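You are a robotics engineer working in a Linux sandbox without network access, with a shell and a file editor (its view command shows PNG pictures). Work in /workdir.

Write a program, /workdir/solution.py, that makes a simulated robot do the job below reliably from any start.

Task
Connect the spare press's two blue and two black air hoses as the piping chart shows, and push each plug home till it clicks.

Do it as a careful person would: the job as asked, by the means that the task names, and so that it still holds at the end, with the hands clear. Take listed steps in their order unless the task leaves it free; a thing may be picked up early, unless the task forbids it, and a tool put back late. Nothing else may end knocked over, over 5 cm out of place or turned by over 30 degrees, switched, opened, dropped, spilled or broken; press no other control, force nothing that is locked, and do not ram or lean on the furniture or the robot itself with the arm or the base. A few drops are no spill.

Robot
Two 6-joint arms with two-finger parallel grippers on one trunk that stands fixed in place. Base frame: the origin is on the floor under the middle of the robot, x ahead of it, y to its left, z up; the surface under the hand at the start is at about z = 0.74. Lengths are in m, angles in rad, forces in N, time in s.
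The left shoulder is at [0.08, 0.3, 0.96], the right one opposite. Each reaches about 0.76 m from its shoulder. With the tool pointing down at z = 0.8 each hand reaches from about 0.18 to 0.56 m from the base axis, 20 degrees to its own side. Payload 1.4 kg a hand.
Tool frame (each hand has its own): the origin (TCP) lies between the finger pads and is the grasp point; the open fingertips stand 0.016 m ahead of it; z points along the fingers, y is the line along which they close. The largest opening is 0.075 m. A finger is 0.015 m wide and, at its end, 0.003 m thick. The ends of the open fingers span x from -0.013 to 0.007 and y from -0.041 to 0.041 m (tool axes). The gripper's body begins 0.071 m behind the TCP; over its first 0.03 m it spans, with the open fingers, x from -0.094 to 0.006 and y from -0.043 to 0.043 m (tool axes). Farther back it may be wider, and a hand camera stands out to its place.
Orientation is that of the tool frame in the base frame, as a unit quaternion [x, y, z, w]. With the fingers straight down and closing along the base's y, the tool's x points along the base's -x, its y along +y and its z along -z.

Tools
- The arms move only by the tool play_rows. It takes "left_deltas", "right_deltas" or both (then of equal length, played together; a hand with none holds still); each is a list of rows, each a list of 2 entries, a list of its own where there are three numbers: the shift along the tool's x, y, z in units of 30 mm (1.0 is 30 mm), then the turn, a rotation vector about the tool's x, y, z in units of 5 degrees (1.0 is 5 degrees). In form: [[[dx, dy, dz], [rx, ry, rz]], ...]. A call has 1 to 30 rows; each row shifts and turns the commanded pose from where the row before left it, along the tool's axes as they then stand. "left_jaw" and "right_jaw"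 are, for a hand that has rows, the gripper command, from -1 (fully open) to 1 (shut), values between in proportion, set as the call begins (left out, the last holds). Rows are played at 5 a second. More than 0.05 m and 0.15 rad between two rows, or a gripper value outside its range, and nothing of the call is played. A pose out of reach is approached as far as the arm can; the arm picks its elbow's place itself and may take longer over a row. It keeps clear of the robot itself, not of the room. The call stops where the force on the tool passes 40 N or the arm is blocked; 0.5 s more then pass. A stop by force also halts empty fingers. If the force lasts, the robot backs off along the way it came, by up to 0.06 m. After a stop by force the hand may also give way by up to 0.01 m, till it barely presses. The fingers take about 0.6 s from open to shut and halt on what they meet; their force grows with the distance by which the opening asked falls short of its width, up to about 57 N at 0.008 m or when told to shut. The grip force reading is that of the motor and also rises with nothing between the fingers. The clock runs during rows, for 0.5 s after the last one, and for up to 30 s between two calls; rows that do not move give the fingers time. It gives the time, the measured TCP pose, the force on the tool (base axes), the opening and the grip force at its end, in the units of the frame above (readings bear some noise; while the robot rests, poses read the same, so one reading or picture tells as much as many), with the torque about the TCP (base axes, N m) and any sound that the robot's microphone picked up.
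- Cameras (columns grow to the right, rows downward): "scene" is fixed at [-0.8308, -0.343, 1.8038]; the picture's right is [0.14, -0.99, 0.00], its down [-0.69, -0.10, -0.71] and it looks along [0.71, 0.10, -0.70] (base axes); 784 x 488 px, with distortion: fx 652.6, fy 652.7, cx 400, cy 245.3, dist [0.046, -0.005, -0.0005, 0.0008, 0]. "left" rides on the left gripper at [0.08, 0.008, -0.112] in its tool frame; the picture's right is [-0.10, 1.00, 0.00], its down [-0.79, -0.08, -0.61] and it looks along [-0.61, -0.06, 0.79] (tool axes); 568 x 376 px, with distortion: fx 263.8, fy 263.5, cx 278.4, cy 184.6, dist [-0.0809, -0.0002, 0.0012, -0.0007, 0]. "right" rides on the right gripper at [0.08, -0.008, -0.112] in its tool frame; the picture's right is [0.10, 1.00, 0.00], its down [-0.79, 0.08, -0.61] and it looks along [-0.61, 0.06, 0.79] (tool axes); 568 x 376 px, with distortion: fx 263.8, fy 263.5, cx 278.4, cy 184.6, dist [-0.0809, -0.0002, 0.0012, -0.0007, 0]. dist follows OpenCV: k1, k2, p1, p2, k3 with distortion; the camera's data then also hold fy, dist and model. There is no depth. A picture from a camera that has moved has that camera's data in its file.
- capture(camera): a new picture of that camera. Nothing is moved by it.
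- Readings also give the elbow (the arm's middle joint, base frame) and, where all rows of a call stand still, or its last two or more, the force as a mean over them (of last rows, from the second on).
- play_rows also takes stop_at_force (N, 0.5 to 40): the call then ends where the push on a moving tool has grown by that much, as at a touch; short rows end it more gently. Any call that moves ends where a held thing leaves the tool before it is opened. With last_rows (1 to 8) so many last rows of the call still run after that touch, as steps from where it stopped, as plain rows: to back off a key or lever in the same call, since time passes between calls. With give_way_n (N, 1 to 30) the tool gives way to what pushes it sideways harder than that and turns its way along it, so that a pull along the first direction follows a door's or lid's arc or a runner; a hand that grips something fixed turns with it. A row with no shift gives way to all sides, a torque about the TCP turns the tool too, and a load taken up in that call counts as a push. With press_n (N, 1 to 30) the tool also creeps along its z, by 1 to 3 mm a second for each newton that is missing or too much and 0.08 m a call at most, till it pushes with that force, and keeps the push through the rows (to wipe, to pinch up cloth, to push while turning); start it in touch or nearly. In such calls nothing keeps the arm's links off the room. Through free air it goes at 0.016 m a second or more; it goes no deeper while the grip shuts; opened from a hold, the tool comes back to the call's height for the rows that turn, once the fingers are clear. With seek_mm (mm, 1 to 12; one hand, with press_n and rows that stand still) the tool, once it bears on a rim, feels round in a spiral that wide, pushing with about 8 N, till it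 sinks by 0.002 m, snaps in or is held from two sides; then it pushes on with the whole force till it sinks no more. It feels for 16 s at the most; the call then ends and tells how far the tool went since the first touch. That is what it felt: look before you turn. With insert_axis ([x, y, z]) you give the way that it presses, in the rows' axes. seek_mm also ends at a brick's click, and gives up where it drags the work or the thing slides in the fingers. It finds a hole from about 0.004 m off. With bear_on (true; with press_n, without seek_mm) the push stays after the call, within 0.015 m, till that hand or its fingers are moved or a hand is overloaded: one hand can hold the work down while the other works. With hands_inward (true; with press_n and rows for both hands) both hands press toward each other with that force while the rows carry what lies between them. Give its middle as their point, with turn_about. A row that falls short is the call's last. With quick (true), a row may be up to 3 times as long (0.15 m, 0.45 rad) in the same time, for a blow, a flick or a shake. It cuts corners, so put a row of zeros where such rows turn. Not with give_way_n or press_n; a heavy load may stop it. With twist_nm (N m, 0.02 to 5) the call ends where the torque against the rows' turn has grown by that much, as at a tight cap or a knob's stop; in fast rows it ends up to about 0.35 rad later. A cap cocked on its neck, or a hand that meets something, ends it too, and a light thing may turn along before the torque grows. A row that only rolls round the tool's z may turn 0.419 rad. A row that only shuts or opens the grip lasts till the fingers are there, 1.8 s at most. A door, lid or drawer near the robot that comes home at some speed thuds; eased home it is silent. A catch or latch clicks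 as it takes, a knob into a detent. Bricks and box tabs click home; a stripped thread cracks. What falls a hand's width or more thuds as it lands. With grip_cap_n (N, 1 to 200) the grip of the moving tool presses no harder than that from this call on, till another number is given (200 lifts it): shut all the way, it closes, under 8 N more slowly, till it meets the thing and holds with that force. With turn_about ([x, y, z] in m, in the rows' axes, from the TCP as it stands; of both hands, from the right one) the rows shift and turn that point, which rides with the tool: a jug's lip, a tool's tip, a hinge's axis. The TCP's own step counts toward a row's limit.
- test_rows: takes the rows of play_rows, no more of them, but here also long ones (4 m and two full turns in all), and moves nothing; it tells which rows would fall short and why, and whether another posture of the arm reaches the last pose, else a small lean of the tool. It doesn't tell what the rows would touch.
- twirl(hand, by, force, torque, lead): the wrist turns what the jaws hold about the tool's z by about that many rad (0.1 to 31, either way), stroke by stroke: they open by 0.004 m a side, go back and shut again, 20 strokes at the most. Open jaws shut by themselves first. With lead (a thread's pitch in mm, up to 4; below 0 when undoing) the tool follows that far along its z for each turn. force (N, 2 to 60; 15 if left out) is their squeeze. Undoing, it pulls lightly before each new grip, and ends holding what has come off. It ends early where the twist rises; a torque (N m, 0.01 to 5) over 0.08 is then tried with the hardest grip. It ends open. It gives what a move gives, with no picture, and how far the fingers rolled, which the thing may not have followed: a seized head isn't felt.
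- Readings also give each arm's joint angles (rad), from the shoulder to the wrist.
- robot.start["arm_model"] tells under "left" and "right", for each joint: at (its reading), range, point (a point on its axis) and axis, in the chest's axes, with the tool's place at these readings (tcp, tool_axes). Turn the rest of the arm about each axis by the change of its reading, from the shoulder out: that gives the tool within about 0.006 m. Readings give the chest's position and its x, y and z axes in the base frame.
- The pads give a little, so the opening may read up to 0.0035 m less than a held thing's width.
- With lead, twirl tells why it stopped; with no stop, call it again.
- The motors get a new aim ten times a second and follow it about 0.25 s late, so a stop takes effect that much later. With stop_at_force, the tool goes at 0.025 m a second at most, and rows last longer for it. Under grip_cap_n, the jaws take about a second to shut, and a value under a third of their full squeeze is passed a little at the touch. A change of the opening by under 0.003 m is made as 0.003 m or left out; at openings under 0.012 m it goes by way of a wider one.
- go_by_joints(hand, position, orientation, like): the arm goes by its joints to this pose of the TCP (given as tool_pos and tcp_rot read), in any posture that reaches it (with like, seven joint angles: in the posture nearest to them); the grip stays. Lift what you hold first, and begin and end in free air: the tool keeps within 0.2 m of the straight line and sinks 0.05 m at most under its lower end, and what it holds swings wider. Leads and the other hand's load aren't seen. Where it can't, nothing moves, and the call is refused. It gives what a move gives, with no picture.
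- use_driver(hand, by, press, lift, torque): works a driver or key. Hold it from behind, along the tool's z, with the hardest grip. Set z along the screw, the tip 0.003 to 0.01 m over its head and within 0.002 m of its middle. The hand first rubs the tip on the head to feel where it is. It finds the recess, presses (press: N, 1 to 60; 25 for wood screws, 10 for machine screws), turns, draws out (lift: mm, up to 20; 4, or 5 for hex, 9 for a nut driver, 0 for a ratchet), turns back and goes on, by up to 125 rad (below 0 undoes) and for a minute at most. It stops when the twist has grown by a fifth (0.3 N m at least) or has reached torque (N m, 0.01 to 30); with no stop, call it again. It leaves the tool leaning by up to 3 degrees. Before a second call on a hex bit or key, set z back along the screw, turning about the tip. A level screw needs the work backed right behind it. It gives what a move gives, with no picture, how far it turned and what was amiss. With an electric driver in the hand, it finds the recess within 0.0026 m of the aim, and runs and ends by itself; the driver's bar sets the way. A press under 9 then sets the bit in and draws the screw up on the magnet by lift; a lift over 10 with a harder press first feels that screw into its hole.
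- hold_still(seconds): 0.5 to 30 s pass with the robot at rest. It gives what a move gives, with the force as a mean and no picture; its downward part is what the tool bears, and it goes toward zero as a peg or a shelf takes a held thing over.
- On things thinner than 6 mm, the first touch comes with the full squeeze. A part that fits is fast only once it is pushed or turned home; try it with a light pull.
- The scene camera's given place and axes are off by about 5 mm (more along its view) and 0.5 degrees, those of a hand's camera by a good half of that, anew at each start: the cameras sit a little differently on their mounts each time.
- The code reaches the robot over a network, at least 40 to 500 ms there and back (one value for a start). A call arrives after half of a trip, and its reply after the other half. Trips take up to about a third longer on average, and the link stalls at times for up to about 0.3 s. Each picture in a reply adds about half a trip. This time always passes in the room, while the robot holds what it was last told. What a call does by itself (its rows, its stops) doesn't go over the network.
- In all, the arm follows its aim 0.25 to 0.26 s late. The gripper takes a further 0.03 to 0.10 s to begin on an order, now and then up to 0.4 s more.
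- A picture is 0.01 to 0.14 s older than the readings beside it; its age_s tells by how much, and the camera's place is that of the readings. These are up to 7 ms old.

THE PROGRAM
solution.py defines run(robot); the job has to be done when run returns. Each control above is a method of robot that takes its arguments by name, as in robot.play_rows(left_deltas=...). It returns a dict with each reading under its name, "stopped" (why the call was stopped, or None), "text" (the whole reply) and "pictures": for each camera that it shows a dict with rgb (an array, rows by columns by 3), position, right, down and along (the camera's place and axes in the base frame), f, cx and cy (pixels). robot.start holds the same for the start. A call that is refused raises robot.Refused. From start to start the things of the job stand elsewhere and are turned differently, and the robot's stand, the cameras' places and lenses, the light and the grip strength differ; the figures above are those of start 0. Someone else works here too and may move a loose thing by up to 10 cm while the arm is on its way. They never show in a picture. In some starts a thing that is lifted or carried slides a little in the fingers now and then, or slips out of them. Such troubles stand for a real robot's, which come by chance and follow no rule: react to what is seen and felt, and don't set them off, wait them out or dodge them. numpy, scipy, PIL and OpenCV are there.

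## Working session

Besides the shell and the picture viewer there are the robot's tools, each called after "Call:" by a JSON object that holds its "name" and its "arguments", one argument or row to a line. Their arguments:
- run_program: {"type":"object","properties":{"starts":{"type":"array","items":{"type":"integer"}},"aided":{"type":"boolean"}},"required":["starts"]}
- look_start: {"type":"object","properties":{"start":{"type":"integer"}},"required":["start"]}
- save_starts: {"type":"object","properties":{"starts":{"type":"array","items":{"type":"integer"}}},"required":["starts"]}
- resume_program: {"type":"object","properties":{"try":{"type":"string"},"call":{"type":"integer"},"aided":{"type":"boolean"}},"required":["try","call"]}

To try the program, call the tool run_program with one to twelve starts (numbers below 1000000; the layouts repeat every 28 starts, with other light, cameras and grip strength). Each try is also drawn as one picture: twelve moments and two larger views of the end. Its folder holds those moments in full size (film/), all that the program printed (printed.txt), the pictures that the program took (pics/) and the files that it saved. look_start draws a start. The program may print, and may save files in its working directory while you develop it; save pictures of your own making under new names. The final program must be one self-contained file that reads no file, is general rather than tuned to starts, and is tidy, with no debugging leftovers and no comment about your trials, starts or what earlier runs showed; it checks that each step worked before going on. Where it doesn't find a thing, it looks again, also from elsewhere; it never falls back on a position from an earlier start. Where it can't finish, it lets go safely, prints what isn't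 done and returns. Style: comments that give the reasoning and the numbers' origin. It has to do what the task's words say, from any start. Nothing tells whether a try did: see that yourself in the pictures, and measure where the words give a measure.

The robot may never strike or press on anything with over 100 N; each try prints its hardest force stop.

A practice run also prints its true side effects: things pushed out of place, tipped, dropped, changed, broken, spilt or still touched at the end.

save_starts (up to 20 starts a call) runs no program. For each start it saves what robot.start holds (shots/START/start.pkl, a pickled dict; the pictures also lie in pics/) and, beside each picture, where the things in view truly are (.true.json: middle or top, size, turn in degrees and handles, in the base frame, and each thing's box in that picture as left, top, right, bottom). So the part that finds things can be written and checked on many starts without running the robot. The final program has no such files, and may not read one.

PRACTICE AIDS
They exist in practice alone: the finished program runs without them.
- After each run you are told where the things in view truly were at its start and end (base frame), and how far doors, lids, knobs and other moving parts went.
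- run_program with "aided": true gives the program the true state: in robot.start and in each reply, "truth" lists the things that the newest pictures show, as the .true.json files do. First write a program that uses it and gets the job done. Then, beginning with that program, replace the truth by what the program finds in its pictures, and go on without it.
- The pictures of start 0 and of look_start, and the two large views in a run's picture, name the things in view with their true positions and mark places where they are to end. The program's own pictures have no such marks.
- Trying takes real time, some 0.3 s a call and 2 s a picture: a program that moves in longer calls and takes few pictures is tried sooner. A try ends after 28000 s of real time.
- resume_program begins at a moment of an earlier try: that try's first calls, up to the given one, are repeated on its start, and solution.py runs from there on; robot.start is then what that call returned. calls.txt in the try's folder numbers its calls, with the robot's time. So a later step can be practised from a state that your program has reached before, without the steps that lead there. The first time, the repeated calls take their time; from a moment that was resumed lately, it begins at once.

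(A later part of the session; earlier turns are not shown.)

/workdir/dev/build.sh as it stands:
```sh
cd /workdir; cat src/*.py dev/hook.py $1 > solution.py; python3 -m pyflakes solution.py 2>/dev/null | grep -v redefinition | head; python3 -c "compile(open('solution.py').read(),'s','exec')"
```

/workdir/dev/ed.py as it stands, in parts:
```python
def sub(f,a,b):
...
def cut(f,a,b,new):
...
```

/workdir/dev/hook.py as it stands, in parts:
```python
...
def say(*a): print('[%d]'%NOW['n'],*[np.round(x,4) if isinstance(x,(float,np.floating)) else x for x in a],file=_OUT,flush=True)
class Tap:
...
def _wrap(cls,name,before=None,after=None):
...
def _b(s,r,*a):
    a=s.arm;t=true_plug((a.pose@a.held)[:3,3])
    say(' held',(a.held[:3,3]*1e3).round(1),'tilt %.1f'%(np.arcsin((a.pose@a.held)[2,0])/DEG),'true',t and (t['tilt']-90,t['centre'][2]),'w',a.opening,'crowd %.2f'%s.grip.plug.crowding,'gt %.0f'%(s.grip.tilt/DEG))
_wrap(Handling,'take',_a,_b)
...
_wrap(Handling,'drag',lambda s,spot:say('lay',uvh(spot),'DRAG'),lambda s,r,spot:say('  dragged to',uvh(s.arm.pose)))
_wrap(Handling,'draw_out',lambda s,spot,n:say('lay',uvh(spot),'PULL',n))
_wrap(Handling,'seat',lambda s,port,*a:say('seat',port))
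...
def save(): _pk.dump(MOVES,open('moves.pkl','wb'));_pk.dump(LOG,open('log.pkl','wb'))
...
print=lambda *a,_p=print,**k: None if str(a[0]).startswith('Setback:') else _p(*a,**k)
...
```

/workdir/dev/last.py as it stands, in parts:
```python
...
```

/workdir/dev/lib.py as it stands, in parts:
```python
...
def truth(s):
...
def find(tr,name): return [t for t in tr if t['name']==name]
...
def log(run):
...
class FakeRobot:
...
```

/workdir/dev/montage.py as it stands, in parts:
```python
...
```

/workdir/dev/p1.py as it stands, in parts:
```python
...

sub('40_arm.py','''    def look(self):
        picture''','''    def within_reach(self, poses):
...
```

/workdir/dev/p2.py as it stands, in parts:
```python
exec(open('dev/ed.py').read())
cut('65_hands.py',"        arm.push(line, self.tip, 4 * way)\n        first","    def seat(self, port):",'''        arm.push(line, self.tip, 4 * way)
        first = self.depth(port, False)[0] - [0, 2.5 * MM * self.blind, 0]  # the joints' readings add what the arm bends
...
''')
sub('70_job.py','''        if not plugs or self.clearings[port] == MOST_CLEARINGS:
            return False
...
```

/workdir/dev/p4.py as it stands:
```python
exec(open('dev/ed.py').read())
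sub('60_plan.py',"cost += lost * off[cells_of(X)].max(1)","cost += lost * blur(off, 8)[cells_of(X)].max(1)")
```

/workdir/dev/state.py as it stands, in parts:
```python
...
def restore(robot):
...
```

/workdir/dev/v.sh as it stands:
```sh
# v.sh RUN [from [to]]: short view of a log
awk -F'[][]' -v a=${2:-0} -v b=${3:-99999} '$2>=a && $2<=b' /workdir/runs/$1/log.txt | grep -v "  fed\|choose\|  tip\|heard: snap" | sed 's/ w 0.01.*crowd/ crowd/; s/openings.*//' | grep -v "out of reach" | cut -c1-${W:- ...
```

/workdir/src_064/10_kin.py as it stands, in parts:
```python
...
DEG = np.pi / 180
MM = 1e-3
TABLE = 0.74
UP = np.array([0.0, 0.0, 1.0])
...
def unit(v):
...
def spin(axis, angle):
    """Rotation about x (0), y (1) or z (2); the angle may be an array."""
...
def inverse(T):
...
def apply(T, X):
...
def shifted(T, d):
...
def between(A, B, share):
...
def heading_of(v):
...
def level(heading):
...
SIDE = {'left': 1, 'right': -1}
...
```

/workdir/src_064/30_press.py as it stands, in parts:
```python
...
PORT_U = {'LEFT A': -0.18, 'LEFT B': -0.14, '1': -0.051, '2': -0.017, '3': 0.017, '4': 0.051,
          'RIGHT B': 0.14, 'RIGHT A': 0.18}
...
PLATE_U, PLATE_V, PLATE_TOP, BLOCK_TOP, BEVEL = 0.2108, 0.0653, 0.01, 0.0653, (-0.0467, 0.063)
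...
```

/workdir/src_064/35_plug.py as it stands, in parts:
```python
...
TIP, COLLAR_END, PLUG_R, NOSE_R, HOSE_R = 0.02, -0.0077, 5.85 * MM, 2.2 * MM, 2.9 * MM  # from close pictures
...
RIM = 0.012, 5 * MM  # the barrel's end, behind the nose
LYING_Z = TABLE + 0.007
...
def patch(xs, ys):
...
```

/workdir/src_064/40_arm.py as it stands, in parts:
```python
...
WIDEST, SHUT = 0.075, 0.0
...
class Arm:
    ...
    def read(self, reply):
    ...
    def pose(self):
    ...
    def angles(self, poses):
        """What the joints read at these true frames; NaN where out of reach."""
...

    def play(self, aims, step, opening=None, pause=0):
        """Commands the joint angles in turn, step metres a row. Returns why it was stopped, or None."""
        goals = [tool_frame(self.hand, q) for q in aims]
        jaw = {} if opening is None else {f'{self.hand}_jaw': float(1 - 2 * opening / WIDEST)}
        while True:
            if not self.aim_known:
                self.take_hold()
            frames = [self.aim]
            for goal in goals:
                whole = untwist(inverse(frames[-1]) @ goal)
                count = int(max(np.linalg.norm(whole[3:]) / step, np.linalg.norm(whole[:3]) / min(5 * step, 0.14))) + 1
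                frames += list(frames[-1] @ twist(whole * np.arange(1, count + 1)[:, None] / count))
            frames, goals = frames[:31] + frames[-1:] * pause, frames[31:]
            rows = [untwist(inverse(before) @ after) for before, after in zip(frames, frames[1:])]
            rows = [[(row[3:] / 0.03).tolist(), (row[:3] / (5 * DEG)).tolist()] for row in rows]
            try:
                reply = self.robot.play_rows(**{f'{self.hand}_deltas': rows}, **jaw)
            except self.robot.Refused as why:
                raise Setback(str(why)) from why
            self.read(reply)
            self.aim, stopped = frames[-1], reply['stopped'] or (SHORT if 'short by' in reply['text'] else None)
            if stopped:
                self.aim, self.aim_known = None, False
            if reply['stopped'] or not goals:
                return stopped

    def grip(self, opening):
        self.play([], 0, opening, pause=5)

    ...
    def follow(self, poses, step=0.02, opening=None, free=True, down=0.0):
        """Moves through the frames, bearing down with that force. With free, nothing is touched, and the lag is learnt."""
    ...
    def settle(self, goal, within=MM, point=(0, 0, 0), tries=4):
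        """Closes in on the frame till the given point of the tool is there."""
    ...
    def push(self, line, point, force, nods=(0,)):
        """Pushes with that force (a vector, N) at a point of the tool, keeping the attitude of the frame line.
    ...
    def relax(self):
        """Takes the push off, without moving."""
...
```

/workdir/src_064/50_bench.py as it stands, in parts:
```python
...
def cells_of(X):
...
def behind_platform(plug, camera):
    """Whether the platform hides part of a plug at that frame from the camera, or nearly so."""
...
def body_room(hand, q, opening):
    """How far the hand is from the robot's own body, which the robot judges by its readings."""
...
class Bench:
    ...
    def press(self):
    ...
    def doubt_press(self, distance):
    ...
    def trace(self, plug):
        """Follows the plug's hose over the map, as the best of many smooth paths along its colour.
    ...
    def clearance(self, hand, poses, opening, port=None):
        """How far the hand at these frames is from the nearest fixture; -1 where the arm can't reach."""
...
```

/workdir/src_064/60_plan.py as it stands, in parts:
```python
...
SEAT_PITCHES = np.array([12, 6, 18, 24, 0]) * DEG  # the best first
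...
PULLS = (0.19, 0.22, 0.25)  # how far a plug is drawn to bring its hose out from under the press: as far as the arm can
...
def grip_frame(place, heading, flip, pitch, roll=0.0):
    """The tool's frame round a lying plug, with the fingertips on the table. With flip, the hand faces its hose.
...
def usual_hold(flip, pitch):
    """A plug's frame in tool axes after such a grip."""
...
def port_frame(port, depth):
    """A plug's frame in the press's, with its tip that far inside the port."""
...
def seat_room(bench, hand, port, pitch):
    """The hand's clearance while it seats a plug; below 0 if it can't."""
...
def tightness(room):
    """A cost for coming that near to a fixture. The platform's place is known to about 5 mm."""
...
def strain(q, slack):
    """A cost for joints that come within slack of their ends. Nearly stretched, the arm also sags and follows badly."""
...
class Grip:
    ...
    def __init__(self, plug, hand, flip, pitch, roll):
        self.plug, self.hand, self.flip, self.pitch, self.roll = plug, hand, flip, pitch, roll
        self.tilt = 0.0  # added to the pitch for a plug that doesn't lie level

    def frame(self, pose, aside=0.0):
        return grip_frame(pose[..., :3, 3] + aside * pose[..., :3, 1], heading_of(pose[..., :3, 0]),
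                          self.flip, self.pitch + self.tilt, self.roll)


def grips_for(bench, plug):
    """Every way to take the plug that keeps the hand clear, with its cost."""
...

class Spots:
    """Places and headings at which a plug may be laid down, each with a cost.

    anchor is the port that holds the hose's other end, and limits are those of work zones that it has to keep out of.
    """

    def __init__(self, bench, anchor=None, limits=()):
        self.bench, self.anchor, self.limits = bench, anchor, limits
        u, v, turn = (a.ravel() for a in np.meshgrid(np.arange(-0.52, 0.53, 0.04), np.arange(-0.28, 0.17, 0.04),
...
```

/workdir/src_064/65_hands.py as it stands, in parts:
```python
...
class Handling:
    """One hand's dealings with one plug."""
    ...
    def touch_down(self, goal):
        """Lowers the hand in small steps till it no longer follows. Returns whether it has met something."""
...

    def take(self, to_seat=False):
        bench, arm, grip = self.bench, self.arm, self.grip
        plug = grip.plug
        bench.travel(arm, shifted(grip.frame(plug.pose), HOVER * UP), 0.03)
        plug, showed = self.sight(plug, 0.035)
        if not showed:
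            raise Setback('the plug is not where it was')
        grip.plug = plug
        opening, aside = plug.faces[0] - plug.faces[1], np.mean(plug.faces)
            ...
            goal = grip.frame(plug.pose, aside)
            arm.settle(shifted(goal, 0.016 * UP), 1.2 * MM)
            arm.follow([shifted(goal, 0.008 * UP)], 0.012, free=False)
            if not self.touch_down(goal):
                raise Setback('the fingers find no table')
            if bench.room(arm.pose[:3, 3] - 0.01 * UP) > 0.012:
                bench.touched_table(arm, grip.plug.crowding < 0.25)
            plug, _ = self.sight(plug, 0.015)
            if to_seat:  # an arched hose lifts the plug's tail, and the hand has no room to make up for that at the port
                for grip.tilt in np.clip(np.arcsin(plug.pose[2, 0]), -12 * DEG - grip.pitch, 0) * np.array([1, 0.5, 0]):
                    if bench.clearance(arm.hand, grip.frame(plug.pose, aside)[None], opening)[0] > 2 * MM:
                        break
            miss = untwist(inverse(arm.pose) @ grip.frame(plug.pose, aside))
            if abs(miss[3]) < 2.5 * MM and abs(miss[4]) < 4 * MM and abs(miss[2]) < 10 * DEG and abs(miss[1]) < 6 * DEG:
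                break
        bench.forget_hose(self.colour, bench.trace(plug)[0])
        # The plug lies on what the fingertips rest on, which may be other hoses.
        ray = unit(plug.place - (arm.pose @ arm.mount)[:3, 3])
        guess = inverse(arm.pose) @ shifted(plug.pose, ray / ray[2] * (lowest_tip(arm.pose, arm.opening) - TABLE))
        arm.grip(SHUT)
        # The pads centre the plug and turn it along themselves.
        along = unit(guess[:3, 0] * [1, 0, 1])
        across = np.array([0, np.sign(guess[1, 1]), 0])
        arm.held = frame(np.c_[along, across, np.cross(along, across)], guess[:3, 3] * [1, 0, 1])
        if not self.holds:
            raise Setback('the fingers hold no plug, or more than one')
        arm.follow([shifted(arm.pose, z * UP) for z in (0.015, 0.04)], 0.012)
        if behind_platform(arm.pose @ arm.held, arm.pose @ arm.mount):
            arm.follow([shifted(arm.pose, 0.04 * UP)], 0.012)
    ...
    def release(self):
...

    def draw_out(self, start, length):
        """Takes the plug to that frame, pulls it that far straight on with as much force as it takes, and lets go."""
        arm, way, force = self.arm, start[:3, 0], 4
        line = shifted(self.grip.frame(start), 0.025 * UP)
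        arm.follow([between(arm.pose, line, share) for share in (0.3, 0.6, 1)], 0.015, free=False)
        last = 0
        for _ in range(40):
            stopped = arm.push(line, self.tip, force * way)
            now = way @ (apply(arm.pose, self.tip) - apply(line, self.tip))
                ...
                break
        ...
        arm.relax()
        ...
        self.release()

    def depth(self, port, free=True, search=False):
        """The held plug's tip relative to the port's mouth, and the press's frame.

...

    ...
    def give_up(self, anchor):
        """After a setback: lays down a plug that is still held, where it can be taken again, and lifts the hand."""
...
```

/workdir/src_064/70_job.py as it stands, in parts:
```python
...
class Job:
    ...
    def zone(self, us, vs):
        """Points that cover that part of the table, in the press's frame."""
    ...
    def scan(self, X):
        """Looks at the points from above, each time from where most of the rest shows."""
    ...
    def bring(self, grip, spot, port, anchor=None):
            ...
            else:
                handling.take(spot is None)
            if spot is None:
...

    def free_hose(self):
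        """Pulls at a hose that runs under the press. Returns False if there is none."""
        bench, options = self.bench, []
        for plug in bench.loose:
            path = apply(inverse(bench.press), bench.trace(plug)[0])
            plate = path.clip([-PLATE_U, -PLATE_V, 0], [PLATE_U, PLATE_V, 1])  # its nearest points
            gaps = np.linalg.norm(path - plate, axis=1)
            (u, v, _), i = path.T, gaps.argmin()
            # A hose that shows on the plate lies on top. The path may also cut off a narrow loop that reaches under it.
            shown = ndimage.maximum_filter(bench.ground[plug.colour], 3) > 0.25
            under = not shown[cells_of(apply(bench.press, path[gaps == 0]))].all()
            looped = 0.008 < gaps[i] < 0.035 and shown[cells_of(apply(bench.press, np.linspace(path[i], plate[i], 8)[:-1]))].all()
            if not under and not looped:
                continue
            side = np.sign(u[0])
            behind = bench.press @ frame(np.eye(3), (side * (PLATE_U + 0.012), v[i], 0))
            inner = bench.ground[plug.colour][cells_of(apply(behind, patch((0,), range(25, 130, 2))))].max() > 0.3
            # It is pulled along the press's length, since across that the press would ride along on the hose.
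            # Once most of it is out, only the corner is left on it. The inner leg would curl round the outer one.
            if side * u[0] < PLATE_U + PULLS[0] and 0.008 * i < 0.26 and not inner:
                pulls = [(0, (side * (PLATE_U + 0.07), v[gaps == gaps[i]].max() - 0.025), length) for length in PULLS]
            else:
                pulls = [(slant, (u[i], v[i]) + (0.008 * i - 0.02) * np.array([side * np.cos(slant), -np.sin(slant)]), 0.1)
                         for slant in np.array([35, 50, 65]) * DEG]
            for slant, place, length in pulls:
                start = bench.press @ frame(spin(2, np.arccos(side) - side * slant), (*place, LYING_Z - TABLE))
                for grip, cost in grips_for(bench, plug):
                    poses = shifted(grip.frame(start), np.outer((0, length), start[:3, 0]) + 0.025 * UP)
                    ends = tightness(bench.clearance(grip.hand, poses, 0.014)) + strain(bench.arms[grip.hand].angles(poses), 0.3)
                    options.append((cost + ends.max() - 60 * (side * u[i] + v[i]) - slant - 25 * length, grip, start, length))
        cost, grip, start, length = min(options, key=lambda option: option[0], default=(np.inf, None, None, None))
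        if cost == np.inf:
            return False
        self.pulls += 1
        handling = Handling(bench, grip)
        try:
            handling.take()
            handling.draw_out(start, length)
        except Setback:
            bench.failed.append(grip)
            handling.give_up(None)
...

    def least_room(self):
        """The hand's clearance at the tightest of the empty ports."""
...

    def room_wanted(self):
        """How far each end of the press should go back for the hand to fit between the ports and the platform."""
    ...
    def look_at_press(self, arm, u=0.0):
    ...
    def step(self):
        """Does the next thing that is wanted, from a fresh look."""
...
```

```bash
cd /workdir && cat > /tmp/e.py <<'EOF'
exec(open('dev/ed.py').read())
cut('70_job.py', "    def free_hose(self):", "    def least_room(self):", '''    def free_hose(self):
        """Pulls at a hose that runs under the press. Returns False if there is none."""
        bench, options = self.bench, []
        for plug in bench.loose:
            path = apply(inverse(bench.press), bench.trace(plug)[0])
            plate = path.clip([-PLATE_U, -PLATE_V, 0], [PLATE_U, PLATE_V, 1])  # its nearest points
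            gaps = np.linalg.norm(path - plate, axis=1)
            (u, v, _), i = path.T, gaps.argmin()
            # A hose that shows on the plate lies on top. The path may also cut off a narrow loop that reaches under it.
            shown = ndimage.maximum_filter(bench.ground[plug.colour], 3) > 0.25
            under = not shown[cells_of(apply(bench.press, path[gaps == 0]))].all()
            looped = 0.008 < gaps[i] < 0.035 and shown[cells_of(apply(bench.press, np.linspace(path[i], plate[i], 8)[:-1]))].all()
            if not under and not looped:
                continue
            side = np.sign(u[0])
            behind = bench.press @ frame(np.eye(3), (side * (PLATE_U + 0.012), v[i], 0))
            inner = bench.ground[plug.colour][cells_of(apply(behind, patch((0,), range(25, 130, 2))))].max() > 0.3
            # It is pulled along the press's length, since across that the press would ride along on the hose.
            # The inner leg would curl round the outer one.
            if side * u[0] < PLATE_U + PULLS[0] and 0.008 * i < 0.26 and not inner:
                pulls = [(0, (side * (PLATE_U + 0.07), v[gaps == gaps[i]].max() - 0.025), length) for length in PULLS]
            else:
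                pulls = slanting_pulls(path[i, :2], 0.008 * i)
            options += [(cost + more - 60 * (side * u[i] + v[i]), grip, *pull)
                        for grip, cost in grips_for(bench, plug) for more, *pull in rate_pulls(bench, grip, pulls)]
        cost, grip, start, length = min(options, key=lambda option: option[0], default=(np.inf, None, None, None))
        if cost == np.inf:
            return False
        self.pulls += 1
        handling = Handling(bench, grip)
        try:
            handling.take()
            handling.draw_out(start, length)
        except Setback:
            bench.failed.append(grip)
            handling.give_up(None)
            raise
        bench.doubt_press(0.005)
        X = self.zone((-0.56, 0.56), (-0.4, 0.16))
        self.scan(X[np.linalg.norm(X - start[:3, 3], axis=1) < 0.27])
        return True

''')
sub('60_plan.py', '''class Spots:''', '''def slanting_pulls(entry, free):
    """Pulls for a hose that only the press's corner is left on. free is its length from that entry to its plug."""
    return [(slant, entry + (free - 0.02) * np.array([np.sign(entry[0]) * np.cos(slant), -np.sin(slant)]), 0.1)
            for slant in np.array([35, 50, 65]) * DEG]


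def rate_pulls(bench, grip, pulls):
    """For each pull (its slant to the front, its start in the press's frame, its length): a cost, the plug's frame and the length."""
    for slant, place, length in pulls:
        side = np.sign(place[0])
        start = bench.press @ frame(spin(2, np.arccos(side) - side * slant), (*place, LYING_Z - TABLE))
        poses = shifted(grip.frame(start), np.outer((0, length), start[:3, 0]) + 0.025 * UP)
        ends = tightness(bench.clearance(grip.hand, poses, 0.014)) + strain(bench.arms[grip.hand].angles(poses), 0.3)
        yield ends.max() - slant - 25 * length, start, length


class Spots:''')
cut('65_hands.py', "    def draw_out(self, start, length):", "    def depth(self", '''    def pull(self, start, length):
        """Takes the plug to that frame and pulls it that far straight on, as hard as it takes. Returns whether its hose is still taut."""
        arm, way, force = self.arm, start[:3, 0], 4
        line = shifted(self.grip.frame(start), 0.025 * UP)
        arm.follow([between(arm.pose, line, share) for share in (0.3, 0.6, 1)], 0.015, free=False)
        last = 0
        for _ in range(40):
            stopped = arm.push(line, self.tip, force * way)
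            now = way @ (apply(arm.pose, self.tip) - apply(line, self.tip))
            if now > length or force > 23 or stopped or not self.holds:
                break
            force, last = max(force + 2 - 0.2 * (now - last) / MM, 4), now
        arm.relax()
        if now > PULLS[0] and now - last > 0.025:  # when the hose comes free, the hand runs on toward the table's edge
            arm.follow([shifted(line, (PULLS[0] - 0.02) * way)], 0.015, free=False)
        return force > 6 and now - last < 0.025 and self.holds

    def draw_out(self, start, length):
        """Pulls the hose out from under the press, at last round its corner, and lets go."""
        bench, arm = self.bench, self.arm
        if self.pull(start, length):
            place = apply(inverse(bench.press) @ arm.pose, self.tip)[:2]
            corner = np.array([np.sign(place[0]) * PLATE_U, -PLATE_V])
            pulls = slanting_pulls(corner, np.linalg.norm(place - corner) - 2 * TIP)
            cost, start, length = min(rate_pulls(bench, self.grip, pulls), key=lambda pull: pull[0])
            if np.isfinite(cost):
                self.pull(start, length)
        self.touch_down(shifted(arm.pose, (self.grip.frame(start) - arm.pose)[2, 3] * UP))
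        self.release()

''')
sub('65_hands.py', """            if to_seat:  # an arched hose lifts the plug's tail, and the hand has no room to make up for that at the port
                for grip.tilt in np.clip(np.arcsin(plug.pose[2, 0]), -12 * DEG - grip.pitch, 0) * np.array([1, 0.5, 0]):
                    if bench.clearance(arm.hand, grip.frame(plug.pose, aside)[None], opening)[0] > 2 * MM:
                        break
""", "")
sub('65_hands.py', """        arm.grip(SHUT)
        # The pads centre""", """        if plug.pose[2, 0] < -np.sin(8 * DEG):
            guess = self.level_plug(arm.pose @ guess, goal)
        arm.grip(SHUT)
        # The pads centre""")
sub('65_hands.py', """    def take(self, to_seat=False):""", """    def level_plug(self, pose, goal):
        \"\"\"Takes a plug whose arched hose lifts its tail lightly and presses it flat. Returns its frame in tool axes.\"\"\"
        arm, slope = self.arm, -pose[2, 0]
        rise = max(RIM[0] * slope + RIM[1] - 0.007, 0)  # it rests on the rim of its barrel
        ray = unit(pose[:3, 3] - (arm.pose @ arm.mount)[:3, 3])
        tail = apply(shifted(pose, ray / ray[2] * rise), (-0.012, 0, 0))
        lying = frame(spin(2, heading_of(pose[:3, 0])), tail + 0.012 * level(heading_of(pose[:3, 0])))
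        arm.settle(shifted(self.grip.frame(lying), (rise + 0.012 * slope) * UP), 1.2 * MM)
        held = inverse(arm.pose) @ lying
        arm.grip(SHUT, 5)
        self.touch_down(self.grip.frame(lying))
        return held

    def take(self):""")
sub('70_job.py', "handling.take(spot is None)", "handling.take()")
sub('60_plan.py', """        self.tilt = 0.0  # added to the pitch for a plug that doesn't lie level
""", "")
sub('60_plan.py', """        return grip_frame(pose[..., :3, 3] + aside * pose[..., :3, 1], heading_of(pose[..., :3, 0]),
                          self.flip, self.pitch + self.tilt, self.roll)""", """        return grip_frame(pose[..., :3, 3] + aside * pose[..., :3, 1], heading_of(pose[..., :3, 0]), self.flip, self.pitch, self.roll)""")
sub('40_arm.py', """    def play(self, aims, step, opening=None, pause=0):""", """    def play(self, aims, step, opening=None, pause=0, squeeze=None):""")
sub('40_arm.py', """        while True:
            if not self.aim_known:""", """        if squeeze:
            jaw['grip_cap_n'] = squeeze
        while True:
            if not self.aim_known:""")
sub('40_arm.py', """    def grip(self, opening):
        self.play([], 0, opening, pause=5)""", """    def grip(self, opening, squeeze=200):
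        self.play([], 0, opening, 5 if squeeze > 8 else 12, squeeze)""")
sub('dev/hook.py', ",'gt %.0f'%(s.grip.tilt/DEG))", ")")
sub('dev/hook.py', "_wrap(Handling,'draw_out',", "_wrap(Handling,'level_plug',lambda s,p,g:say('  LEVEL tilt %.0f'%(np.arcsin(p[2,0])/DEG)),lambda s,r,*a:say('  levelled',(r[:3,3]*1e3).round(1),s.arm.opening))\n_wrap(Handling,'pull',")
EOF
cat dev/ed.py; python3 /tmp/e.py; cat > dev/x13.py <<'EOF'
def run(robot):
    robot=Tap(robot);j,H=restore(robot);b=j.bench
    j.stale=j.zone((0.15,0.5),(-0.3,0.05));n=len(b.plugged)
    if not b.plugged:
        j.scan(j.zone((0.15,0.52),(-0.36,0.12)))
        try:
            while j.pulls<3 and j.free_hose(): pass
        except Setback as why: print(why)
    else:
        try: j.step()
        except Setback as why: print(why)
        j.look_at_press(b.arms['right'],0.1)
    save();print(*[l[:330] for l in open('log.txt') if not any(k in l for k in ('scan','choose','tip'))])
EOF
python3 dev/mkstate.py 064_start160:576 064_start160:33 064_start158:99 063_start108:32 063_start130:39 && sh dev/build.sh "dev/state.py dev/x13.py"
```

```text
def sub(f,a,b):
    f='/workdir/src/'+f if '/' not in f else f
    s=open(f).read();assert s.count(a)==1,(f,a,s.count(a));open(f,'w').write(s.replace(a,b))
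def cut(f,a,b,new):
    f='/workdir/src/'+f if '/' not in f else f
    s=open(f).read();i=s.index(a);j=s.index(b,i) if b else len(s);open(f,'w').write(s[:i]+new+s[j:])
```

Call:
{"name": "resume_program", "arguments": {
  "try": "064_start160",
  "call": 576,
  "aided": true
}}

```text
start 160: the program ran to its end; ended at 1121 s after 145 calls; force stops 0; side effects: none; picture: runs/065_start160/film.png
truly, at the start (base frame, m): blue air hose middle [-0.049, -0.499, 0.744]; blue hose plug middle [-0.148, -0.442, 0.747], turned -133.0 degrees; blue hose plug middle [-0.122, -0.412, 0.747], turned -141.0 degrees; blue air hose middle [0.088, -0.589, 0.745]; blue hose plug middle [-0.024, -0.569, 0.747], turned -119.0 degrees; blue hose plug middle [-0.011, -0.532, 0.747], turned 11.0 degrees; black air hose middle [0.375, -0.022, 0.744]; black hose plug middle [0.488, -0.028, 0.747], turned 74.0 degrees; black hose plug middle [0.479, -0.068, 0.747], turned 66.0 degrees; black air hose middle [0.357, -0.106, 0.744]; black hose plug middle [0.468, -0.128, 0.747], turned 66.0 degrees; black hose plug middle [0.453, -0.166, 0.747], turned 58.0 degrees; spare press middle [0.272, -0.431, 0.789], turned -123.0 degrees; piping chart middle [0.445, -0.609, 0.873], turned -138.0 degrees
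truly, at the end (base frame, m): blue air hose middle [0.405, -0.128, 0.746]; blue hose plug middle [0.495, -0.2, 0.748], turned 90.0 degrees; blue hose plug middle [0.495, -0.177, 0.747], turned 42.0 degrees; blue air hose middle [0.077, -0.55, 0.783]; blue hose plug middle [-0.003, -0.641, 0.753], turned 58.0 degrees; blue hose plug middle [0.156, -0.57, 0.785], turned 33.0 degrees; black air hose middle [0.375, -0.022, 0.744]; black hose plug middle [0.488, -0.028, 0.747], turned 74.0 degrees; black hose plug middle [0.479, -0.068, 0.747], turned 66.0 degrees; black air hose middle [0.215, -0.319, 0.779]; black hose plug middle [0.248, -0.435, 0.786], turned 52.0 degrees; black hose plug middle [0.335, -0.306, 0.786], turned 58.0 degrees; spare press middle [0.315, -0.461, 0.787], turned -124.0 degrees; piping chart middle [0.451, -0.613, 0.873], turned -136.0 degrees
064_start160:576
the plug sits badly in the fingers
[14] take blue (317,-221,-147) right flip 0 pitch 12 roll 0 crowd 0.26
 [30]   LEVEL tilt -19
 [40]   levelled [-9.3 -0.3 12.6] 0.0132
 [43]  held [-10.    0.   12.9] tilt -8.7 true (-8, 0.789) w 0.0124 crowd 0.01
 [43] seat 2
 [49]   duck (94,-71,0) z 792 blu[-325 -115  746]^751 blu[ 154 -162  773]^805 bla[-395 -200  744]^747 bla[ -59 -161  780]^786
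 [70]   fed [ 0.9  4.  -1.8]
 [72]   pushes 4:6.2/-1^0.0 11:7.8/-1B^0.1
 [78]    > ["right hand out of reach, approached as far as the arm can: row 1 (row 1: the arm would meet the robot's body; short by 0.003 m and 0.017 rad)"]
 [81]    > ["right hand out of reach, approached as far as the arm can: row 1 (row 1: the arm would meet the robot's body; short by 0.005 m and 0.0 rad)"]
 [82]    > ["right hand out of reach, approached as far as the arm can: row 1 (row 1: the arm would meet the robot's body; short by 0.011 m and 0.017 rad)"]
 [82]   fed [ 0.2 -4.1 -0.2]
 [83]    > ["right hand out of reach, approached as far as the arm can: row 1 (row 1: the arm would meet the robot's body; short by 0.013 m and 0.035 rad)"]
 [83]   pushes 4:-4.0/-0B^0.0
 [84]    > ["right hand out of reach, approached as far as the arm can: row 1 (row 1: the arm would meet the robot's body; short by 0.003 m and 0.017 rad)"]
 [103]   fed [-0.2 10.1 -1.3]
 [105]   pushes 4:11.0/-1^0.0 11:10.3/-2B^0.1
 [116]   fed [-0.4  3.6 -1.5]
 [118]   pushes 4:5.2/-1^0.0 11:7.2/-2B^0.1
 [121] SETBACK the plug sits badly in the fingers ['step', 'end_hose', 'bring', 'seat', 'line_up'] openings [0.02, 0.0124]
 [122] lay (359,-159,-59) (False,)
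```

Call:
{"name": "resume_program", "arguments": {
  "try": "064_start160",
  "call": 33,
  "aided": true
}}

```text
start 160: the program ran to its end; ended at 152 s after 69 calls; force stops 0; side effects: none; picture: runs/066_start160/film.png
truly, at the start (base frame, m): blue air hose middle [-0.049, -0.499, 0.744]; blue hose plug middle [-0.148, -0.442, 0.747], turned -133.0 degrees; blue hose plug middle [-0.122, -0.412, 0.747], turned -141.0 degrees; blue air hose middle [0.088, -0.589, 0.745]; blue hose plug middle [-0.024, -0.569, 0.747], turned -119.0 degrees; blue hose plug middle [-0.011, -0.532, 0.747], turned 11.0 degrees; black air hose middle [0.375, -0.022, 0.744]; black hose plug middle [0.488, -0.028, 0.747], turned 74.0 degrees; black hose plug middle [0.479, -0.068, 0.747], turned 66.0 degrees; black air hose middle [0.357, -0.106, 0.744]; black hose plug middle [0.468, -0.128, 0.747], turned 66.0 degrees; black hose plug middle [0.453, -0.166, 0.747], turned 58.0 degrees; spare press middle [0.272, -0.431, 0.789], turned -123.0 degrees; piping chart middle [0.445, -0.609, 0.873], turned -138.0 degrees
truly, at the end (base frame, m): blue air hose middle [-0.049, -0.502, 0.744]; blue hose plug middle [-0.147, -0.443, 0.747], turned -134.0 degrees; blue hose plug middle [-0.121, -0.412, 0.747], turned -140.0 degrees; blue air hose middle [0.087, -0.725, 0.746]; blue hose plug middle [0.054, -0.835, 0.748], turned 95.0 degrees; blue hose plug middle [-0.002, -0.786, 0.747], turned 151.0 degrees; black air hose middle [0.375, -0.022, 0.744]; black hose plug middle [0.488, -0.028, 0.747], turned 74.0 degrees; black hose plug middle [0.479, -0.068, 0.747], turned 66.0 degrees; black air hose middle [0.357, -0.106, 0.744]; black hose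 plug middle [0.468, -0.128, 0.747], turned 66.0 degrees; black hose plug middle [0.453, -0.166, 0.747], turned 58.0 degrees; spare press middle [0.272, -0.431, 0.787], turned -123.0 degrees; piping chart middle [0.445, -0.609, 0.873], turned -138.0 degrees
064_start160:33
[11] take blue (280,-171,-164) right flip 0 pitch 24 roll 10 crowd 1.05
 [30]  held [-9.2 -0.4 16.9] tilt 1.9 true (1, 0.787) w 0.0122 crowd 0.92
 [30] lay (278,41,-89) PULL 0.22
 [48]   pushes 4:32.2/16^0.0 4:63.2/22^0.0 4:93.6/22^0.0 4:118.8/20^0.0 4:133.0/12^0.0 4:138.7/7^0.0 5:143.3/5^0.0 6:146.6/5^0.0 7:151.9/5^0.0 8:159.5/5^0.0 9:170.0/5^0.0 9:178.9/6^0.0 9:189.3/7^0.0 9:195.8/4^0.0 9:201.5/3^0.0 10:208.5/4^0.0 11:271.3/43^0.0
 [59]   touch True [ 0.1 -3.8 -3.1]
```

Call:
{"name": "resume_program", "arguments": {
  "try": "064_start158",
  "call": 99,
  "aided": true
}}

```text
start 158: the program ran to its end; ended at 308 s after 80 calls; force stops 0; side effects: none; picture: runs/067_start158/film.png
truly, at the start (base frame, m): blue air hose middle [-0.04, -0.552, 0.747]; blue hose plug middle [-0.152, -0.525, 0.747], turned -118.0 degrees; blue hose plug middle [-0.132, -0.489, 0.747], turned -127.0 degrees; blue hose plug middle [0.001, -0.525, 0.747], turned -86.0 degrees; blue hose plug middle [0.008, -0.486, 0.747], turned -89.0 degrees; black air hose middle [0.493, -0.057, 0.746]; black hose plug middle [0.588, -0.12, 0.747], turned 43.0 degrees; black hose plug middle [0.559, -0.148, 0.747], turned 35.0 degrees; black air hose middle [0.418, -0.065, 0.744]; black hose plug middle [0.495, -0.149, 0.747], turned 28.0 degrees; black hose plug middle [0.46, -0.17, 0.747], turned 22.0 degrees; spare press middle [0.279, -0.438, 0.789], turned -137.0 degrees; piping chart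 middle [0.486, -0.559, 0.873], turned -130.0 degrees
truly, at the end (base frame, m): blue air hose middle [-0.038, -0.545, 0.744]; blue hose plug middle [-0.149, -0.525, 0.747], turned -115.0 degrees; blue hose plug middle [-0.133, -0.487, 0.747], turned -124.0 degrees; blue air hose middle [0.096, -0.541, 0.745]; blue hose plug middle [-0.029, -0.617, 0.748], turned -43.0 degrees; blue hose plug middle [0.008, -0.486, 0.747], turned -96.0 degrees; black air hose middle [0.493, -0.057, 0.746]; black hose plug middle [0.588, -0.12, 0.747], turned 43.0 degrees; black hose plug middle [0.559, -0.148, 0.747], turned 35.0 degrees; black air hose middle [0.418, -0.065, 0.744]; black hose plug middle [0.495, -0.149, 0.747], turned 28.0 degrees; black hose plug middle [0.46, -0.17, 0.747], turned 22.0 degrees; spare press middle [0.279, -0.438, 0.789], turned -137.0 degrees
064_start158:99
the plug does not show in the fingers
[13] take blue (263,-120,-142) right flip 0 pitch 18 roll 10 crowd 0.51
 [58] SETBACK the plug does not show in the fingers ['_run_code', '<module>', 'run', 'free_hose', 'take'] openings [0.0198, 0.0125]
 [59] lay (439,-80,-134) (False,)
 [77]   touch True [60.2 54.5 -5.2]
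```

```bash
cd /workdir; W=170 sh dev/v.sh 065_start160 43 122 | cut -c1-170 | head -5;  grep -E "tip" runs/065_start160/log.txt | cut -c1-150; python3 dev/last.py 065_start160:49,55,66,72,90,104,118,121 067_start158:40,55,57,58
```

```text
[43]  held [-10.    0.   12.9] tilt -8.7 true (-8, 0.789) crowd 0.01
[43] seat 2
[49]   duck (94,-71,0) z 792 blu[-325 -115  746]^751 blu[ 154 -162  773]^805 bla[-395 -200  744]^747 bla[ -59 -161  780]^786
[72]   pushes 4:6.2/-1^0.0 11:7.8/-1B^0.1
[83]   pushes 4:-4.0/-0B^0.0
[52]   tip [  6.1 -11.8  25.3] [ 0. -1.]   true [  4.8 -14.7  27.6] dir [-3. -1.] press [ 315. -461.]
[54]   tip [  3.5 -12.6  24.5] [ 0. -0.]   true [  0.7 -15.6  26.6] dir [-6. -1.] press [ 315. -461.]
[55]   tip [  4.2 -12.9  -0.4] [-1. -6.]   true [  0.7 -15.6  26.6] dir [-6. -1.] press [ 315. -461.]
[58]   tip [-0.5 -6.6 -1.2] [ 0. -0.]   true [  0.7 -15.6  26.6] dir [-6. -1.] press [ 315. -461.]
[61]   tip [ 0.2 -5.7 -0.9] [ 0. -0.]   true [  0.7 -15.6  26.6] dir [-6. -1.] press [ 315. -461.]
[64]   tip [ 0.1 -2.9  0.1] [ 0. -0.]   true [  0.7 -15.6  26.6] dir [-6. -1.] press [ 315. -461.]
[71]   tip [ 0.7  6.2 -0.9] [-0. -0.]   true [  0.7 -15.6  26.6] dir [-6. -1.] press [ 315. -461.]
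[72]   tip [ 0.7  7.8 -1.1] [-0. -1.]   true [  0.7 -15.6  26.6] dir [-6. -1.] press [ 315. -461.]
[75]   tip [ 0.3 -0.8 -0.3] [-0. -1.]   true [  0.7 -15.6  26.6] dir [-6. -1.] press [ 315. -461.]
[80]   tip [-0.6 -4.5 -0.3] [-0. -0.]   true [  0.7 -15.6  26.6] dir [-6. -1.] press [ 315. -461.]
[83]   tip [ 0.2 -4.  -0.2] [-0. -0.]   true [  0.7 -15.6  26.6] dir [-6. -1.] press [ 315. -461.]
[85]   tip [-1.7 -4.1 -4. ] [0. 1.]   true [  0.7 -15.6  26.6] dir [-6. -1.] press [ 315. -461.]
[89]   tip [-0.6 -6.1 -0.5] [-0. -0.]   true [  0.7 -15.6  26.6] dir [-6. -1.] press [ 315. -461.]
[92]   tip [-1.6 -6.2 -1.1] [-0. -0.]   true [  0.7 -15.6  26.6] dir [-6. -1.] press [ 315. -461.]
[95]   tip [ 0.1 -4.5 -0.7] [-0. -0.]   true [  0.7 -15.6  26.6] dir [-6. -1.] press [ 315. -461.]
[104]   tip [-0.  11.  -1.3] [-0. -0.]   true [34.   9.6  0.9] dir [ 3. -0.] press [ 315. -461.]
[105]   tip [-0.2 10.3 -1.9] [-0. -1.]   true [34.   9.6  0.9] dir [ 3. -0.] press [ 315. -461.]
[108]   tip [-0.8 -6.3  0.6] [-0. -1.]   true [  0.7 -15.6  26.6] dir [-6. -1.] press [ 315. -461.]
[111]   tip [ 0.4 -6.1  2.6] [ 0. -0.]   true [  0.7 -15.6  26.6] dir [-6. -1.] press [ 315. -461.]
[117]   tip [0.2 5.2 1.5] [-0. -0.]   true [  0.7 -15.6  26.6] dir [-6. -1.] press [ 315. -461.]
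[118]   tip [1.3 7.2 0.6] [ 0. -1.]   true [  0.7 -15.6  26.6] dir [-6. -1.] press [ 315. -461.]
[121]   tip [ 0.8 -1.8  0.1] [ 0. -1.]   true [  0.7 -15.6  26.6] dir [-6. -1.] press [ 315. -461.]
```

View /tmp/a.png

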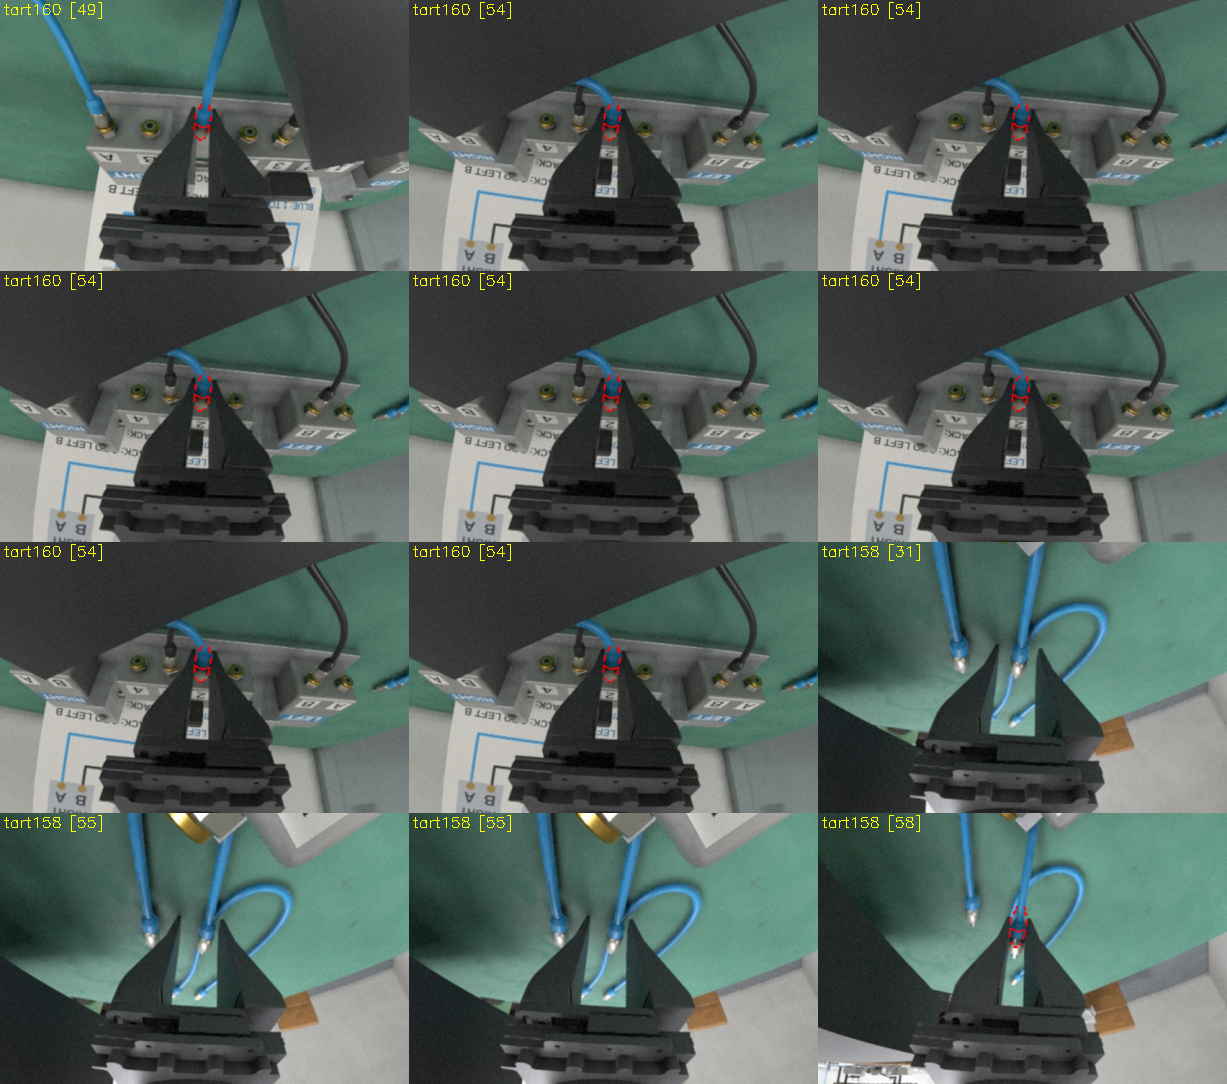

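```bash
cd /workdir && cat dev/d9.py; cat > /tmp/d.py <<'EOF'
exec(open('/workdir/dev/lib.py').read())
for s in range(28):
    job=Job(FakeRobot(s));b=job.bench;tr=truth(s);P=find(tr,'spare press')
    if not P:
        import re
        r=sorted(glob.glob('runs/*_start*'));r=[x for x in r if int(x.split('start')[1])%28==s and len(glob.glob(x+'/log.pkl'))][-1]
        b.place=[x for x in log(r[5:]) if x['place'] is not None][5]['place']
    else: b.place=np.r_[P[0]['centre'][:2],P[0]['yaw']*DEG]
    b.chart=b.press;p0=b.place
    def at_(l,r):
        m=b.chart@frame(spin(2,(r-l)/.36),(0,(l+r)/2,0));b.place=np.r_[m[:2,3],heading_of(m[:3,0])]
        out=[]
        for port in PORT_U:
            best=(-1,1)
            for h in SIDE:
                if seat_room(b,h,port,SEAT_PITCHES[1])<-.5: continue
                held=usual_hold(0,SEAT_PITCHES[1]);plug=b.press@port_frame(port,-.005);T=plug@inverse(held)
                best=max(best,(float(body_room(h,b.arms[h].angles(T),.014)),int(behind_platform(b.press@port_frame(port,0),T@b.arms[h].mount))))
            out.append(best)
        return '%3d/%d'%(min(o[0] for o in out)*1e3,sum(o[1] for o in out))
    room=job.least_room();w=job.room_wanted() if room<.009 else (0,0)
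    print(s,'room %d'%(room*1e3),'wanted',np.round(np.array(w)*1e3),at_(*w),'|',*['%s:%s'%(k,at_(k[0]/1e3,k[1]/1e3)) for k in ((0,0),(20,20),(40,40),(66,66),(36,72),(72,36))])
EOF
python3 /tmp/d.py
```

```text
exec(open('/workdir/dev/lib.py').read())
Bench.use=lambda s,h:s.arms[h]
for s in map(int,sys.argv[1:]):
    job=Job(FakeRobot(s));b=job.bench;P=pressT(find(truth(s),'spare press')[0]);b.place=np.r_[P[:2,3],heading_of(P[:3,0])];b.chart=b.press
    l,r=job.room_wanted();m=b.chart@frame(spin(2,(r-l)/.36),(0,(l+r)/2,0));b.place=np.r_[m[:2,3],heading_of(m[:3,0])]
    print('layout',s,(round(l*1e3),round(r*1e3)),end=' ')
    for colour,anchor,port in HOSES:
        b.plugged.add(anchor);W=seaters(b,port);hand,pitch=min(W,key=W.get);a=b.arms[hand];a.held=usual_hold(0,pitch);a.opening=.012
        H=Handling.__new__(Handling);H.bench,H.arm=b,a;got=[]
        b.travel=lambda arm,goal,*k:got.append(goal)
        if H.duck(anchor):
            R=b.route(a,got[0],H.before_port(port,b.press,.025),.012,LOW_Z-.025,.11)
            print('| %s p%d duck z%d route z%d'%(port,round(pitch/DEG),(got[0]@a.held)[2,3]*1e3,(R@a.held)[:,2,3].max()*1e3),end=' ')
        b.plugged.add(port)
    print()
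0 room 0 wanted [ 0. 30.]  13/0 | (0, 0):  0/2 (20, 20):  4/1 (40, 40): 16/0 (66, 66): 26/0 (36, 72): 25/0 (72, 36): 21/1
1 room -13 wanted [54.  0.]  11/2 | (0, 0):-13/3 (20, 20):  1/2 (40, 40):  5/1 (66, 66): 17/0 (36, 72):  1/1 (72, 36): 25/1
2 room 13 wanted [0. 0.] 131/0 | (0, 0):131/0 (20, 20):151/0 (40, 40):172/0 (66, 66):-1000/2 (36, 72):-1000/2 (72, 36):-1000/2
3 room -11 wanted [ 6. 48.]  12/1 | (0, 0):-11/2 (20, 20):  0/2 (40, 40):  2/1 (66, 66): 18/0 (36, 72): 25/0 (72, 36):  4/1
4 room 13 wanted [0. 0.] 107/0 | (0, 0):107/0 (20, 20):127/0 (40, 40):147/0 (66, 66):-1000/1 (36, 72):176/0 (72, 36):147/0
5 room -3 wanted [ 0. 48.]  11/0 | (0, 0): -3/3 (20, 20):  1/1 (40, 40):  9/1 (66, 66): 25/1 (36, 72): 25/0 (72, 36):  4/2
6 room 13 wanted [0. 0.] 100/0 | (0, 0):100/0 (20, 20):120/0 (40, 40):140/0 (66, 66):166/0 (36, 72):171/0 (72, 36):140/0
7 room 13 wanted [0. 0.]  78/0 | (0, 0): 78/0 (20, 20): 98/0 (40, 40):117/0 (66, 66):-1000/1 (36, 72):120/0 (72, 36):145/0
8 room 13 wanted [0. 0.] 142/0 | (0, 0):142/0 (20, 20):162/0 (40, 40):-1000/1 (66, 66):-1000/4 (36, 72):-1000/3 (72, 36):-1000/3
9 room -30 wanted [60. 66.]  11/1 | (0, 0):-30/4 (20, 20):-14/4 (40, 40):  1/3 (66, 66): 15/1 (36, 72):  2/2 (72, 36):  3/2
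10 room 13 wanted [0. 0.] 114/0 | (0, 0):114/0 (20, 20):134/0 (40, 40):155/0 (66, 66):-1000/1 (36, 72):153/0 (72, 36):169/0
11 room -21 wanted [54. 54.]  12/2 | (0, 0):-21/4 (20, 20): -9/4 (40, 40):  4/2 (66, 66): 20/1 (36, 72):  7/2 (72, 36): 12/2
12 room -2 wanted [ 0. 48.]  15/0 | (0, 0): -2/3 (20, 20):  1/1 (40, 40): 11/1 (66, 66): 26/0 (36, 72): 25/0 (72, 36):  9/1
13 room -29 wanted [60. 72.]  11/2 | (0, 0):-29/4 (20, 20):-15/3 (40, 40): -2/3 (66, 66):  9/2 (36, 72):  8/2 (72, 36):  4/3
14 room -15 wanted [36. 36.]  11/2 | (0, 0):-15/3 (20, 20): -1/2 (40, 40): 14/2 (66, 66): 25/1 (36, 72): 16/1 (72, 36): 17/1
15 room 13 wanted [0. 0.] 158/0 | (0, 0):158/0 (20, 20):178/0 (40, 40):-1000/2 (66, 66):-1000/4 (36, 72):-1000/4 (72, 36):-1000/4
16 room -14 wanted [ 6. 72.]  13/2 | (0, 0):-14/4 (20, 20): -5/2 (40, 40):  2/2 (66, 66):  7/0 (36, 72): 17/1 (72, 36): -2/1
17 room -5 wanted [42. 18.]  11/2 | (0, 0): -5/4 (20, 20):  2/3 (40, 40): 15/1 (66, 66): 25/0 (36, 72): 23/1 (72, 36): 25/1
18 room -16 wanted [12. 54.]  11/2 | (0, 0):-16/3 (20, 20): -2/3 (40, 40):  5/1 (66, 66): 19/0 (36, 72): 22/1 (72, 36):  1/1
19 room 13 wanted [0. 0.] 128/0 | (0, 0):128/0 (20, 20):148/0 (40, 40):-1000/1 (66, 66):-1000/3 (36, 72):-1000/2 (72, 36):-1000/2
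20 room -19 wanted [48. 42.]  12/2 | (0, 0):-19/4 (20, 20): -8/3 (40, 40):  6/2 (66, 66): 25/1 (36, 72): 16/2 (72, 36): 20/1
21 room -21 wanted [54. 54.]  12/2 | (0, 0):-21/4 (20, 20): -4/4 (40, 40):  1/3 (66, 66): 16/1 (36, 72):  6/1 (72, 36): 13/2
22 room -15 wanted [12. 36.]  11/2 | (0, 0):-15/3 (20, 20):  0/2 (40, 40): 17/1 (66, 66): 25/0 (36, 72): 25/1 (72, 36):  9/0
23 room 13 wanted [0. 0.] 137/0 | (0, 0):137/0 (20, 20):157/0 (40, 40):-1000/1 (66, 66):-1000/3 (36, 72):-1000/2 (72, 36):-1000/1
24 room 13 wanted [0. 0.]  99/0 | (0, 0): 99/0 (20, 20):118/0 (40, 40):138/0 (66, 66):-1000/2 (36, 72):-1000/2 (72, 36):167/0
25 room -23 wanted [24. 54.]  11/2 | (0, 0):-23/4 (20, 20): -7/3 (40, 40):  7/1 (66, 66): 20/0 (36, 72): 20/1 (72, 36):  2/1
26 room -5 wanted [18. 36.]  12/2 | (0, 0): -5/3 (20, 20):  4/2 (40, 40): 16/2 (66, 66): 25/0 (36, 72): 19/1 (72, 36): 18/1
27 room -15 wanted [ 0. 72.]  14/0 | (0, 0):-15/2 (20, 20): -2/2 (40, 40):  2/2 (66, 66): 14/1 (36, 72): 16/0 (72, 36):  2/2
```

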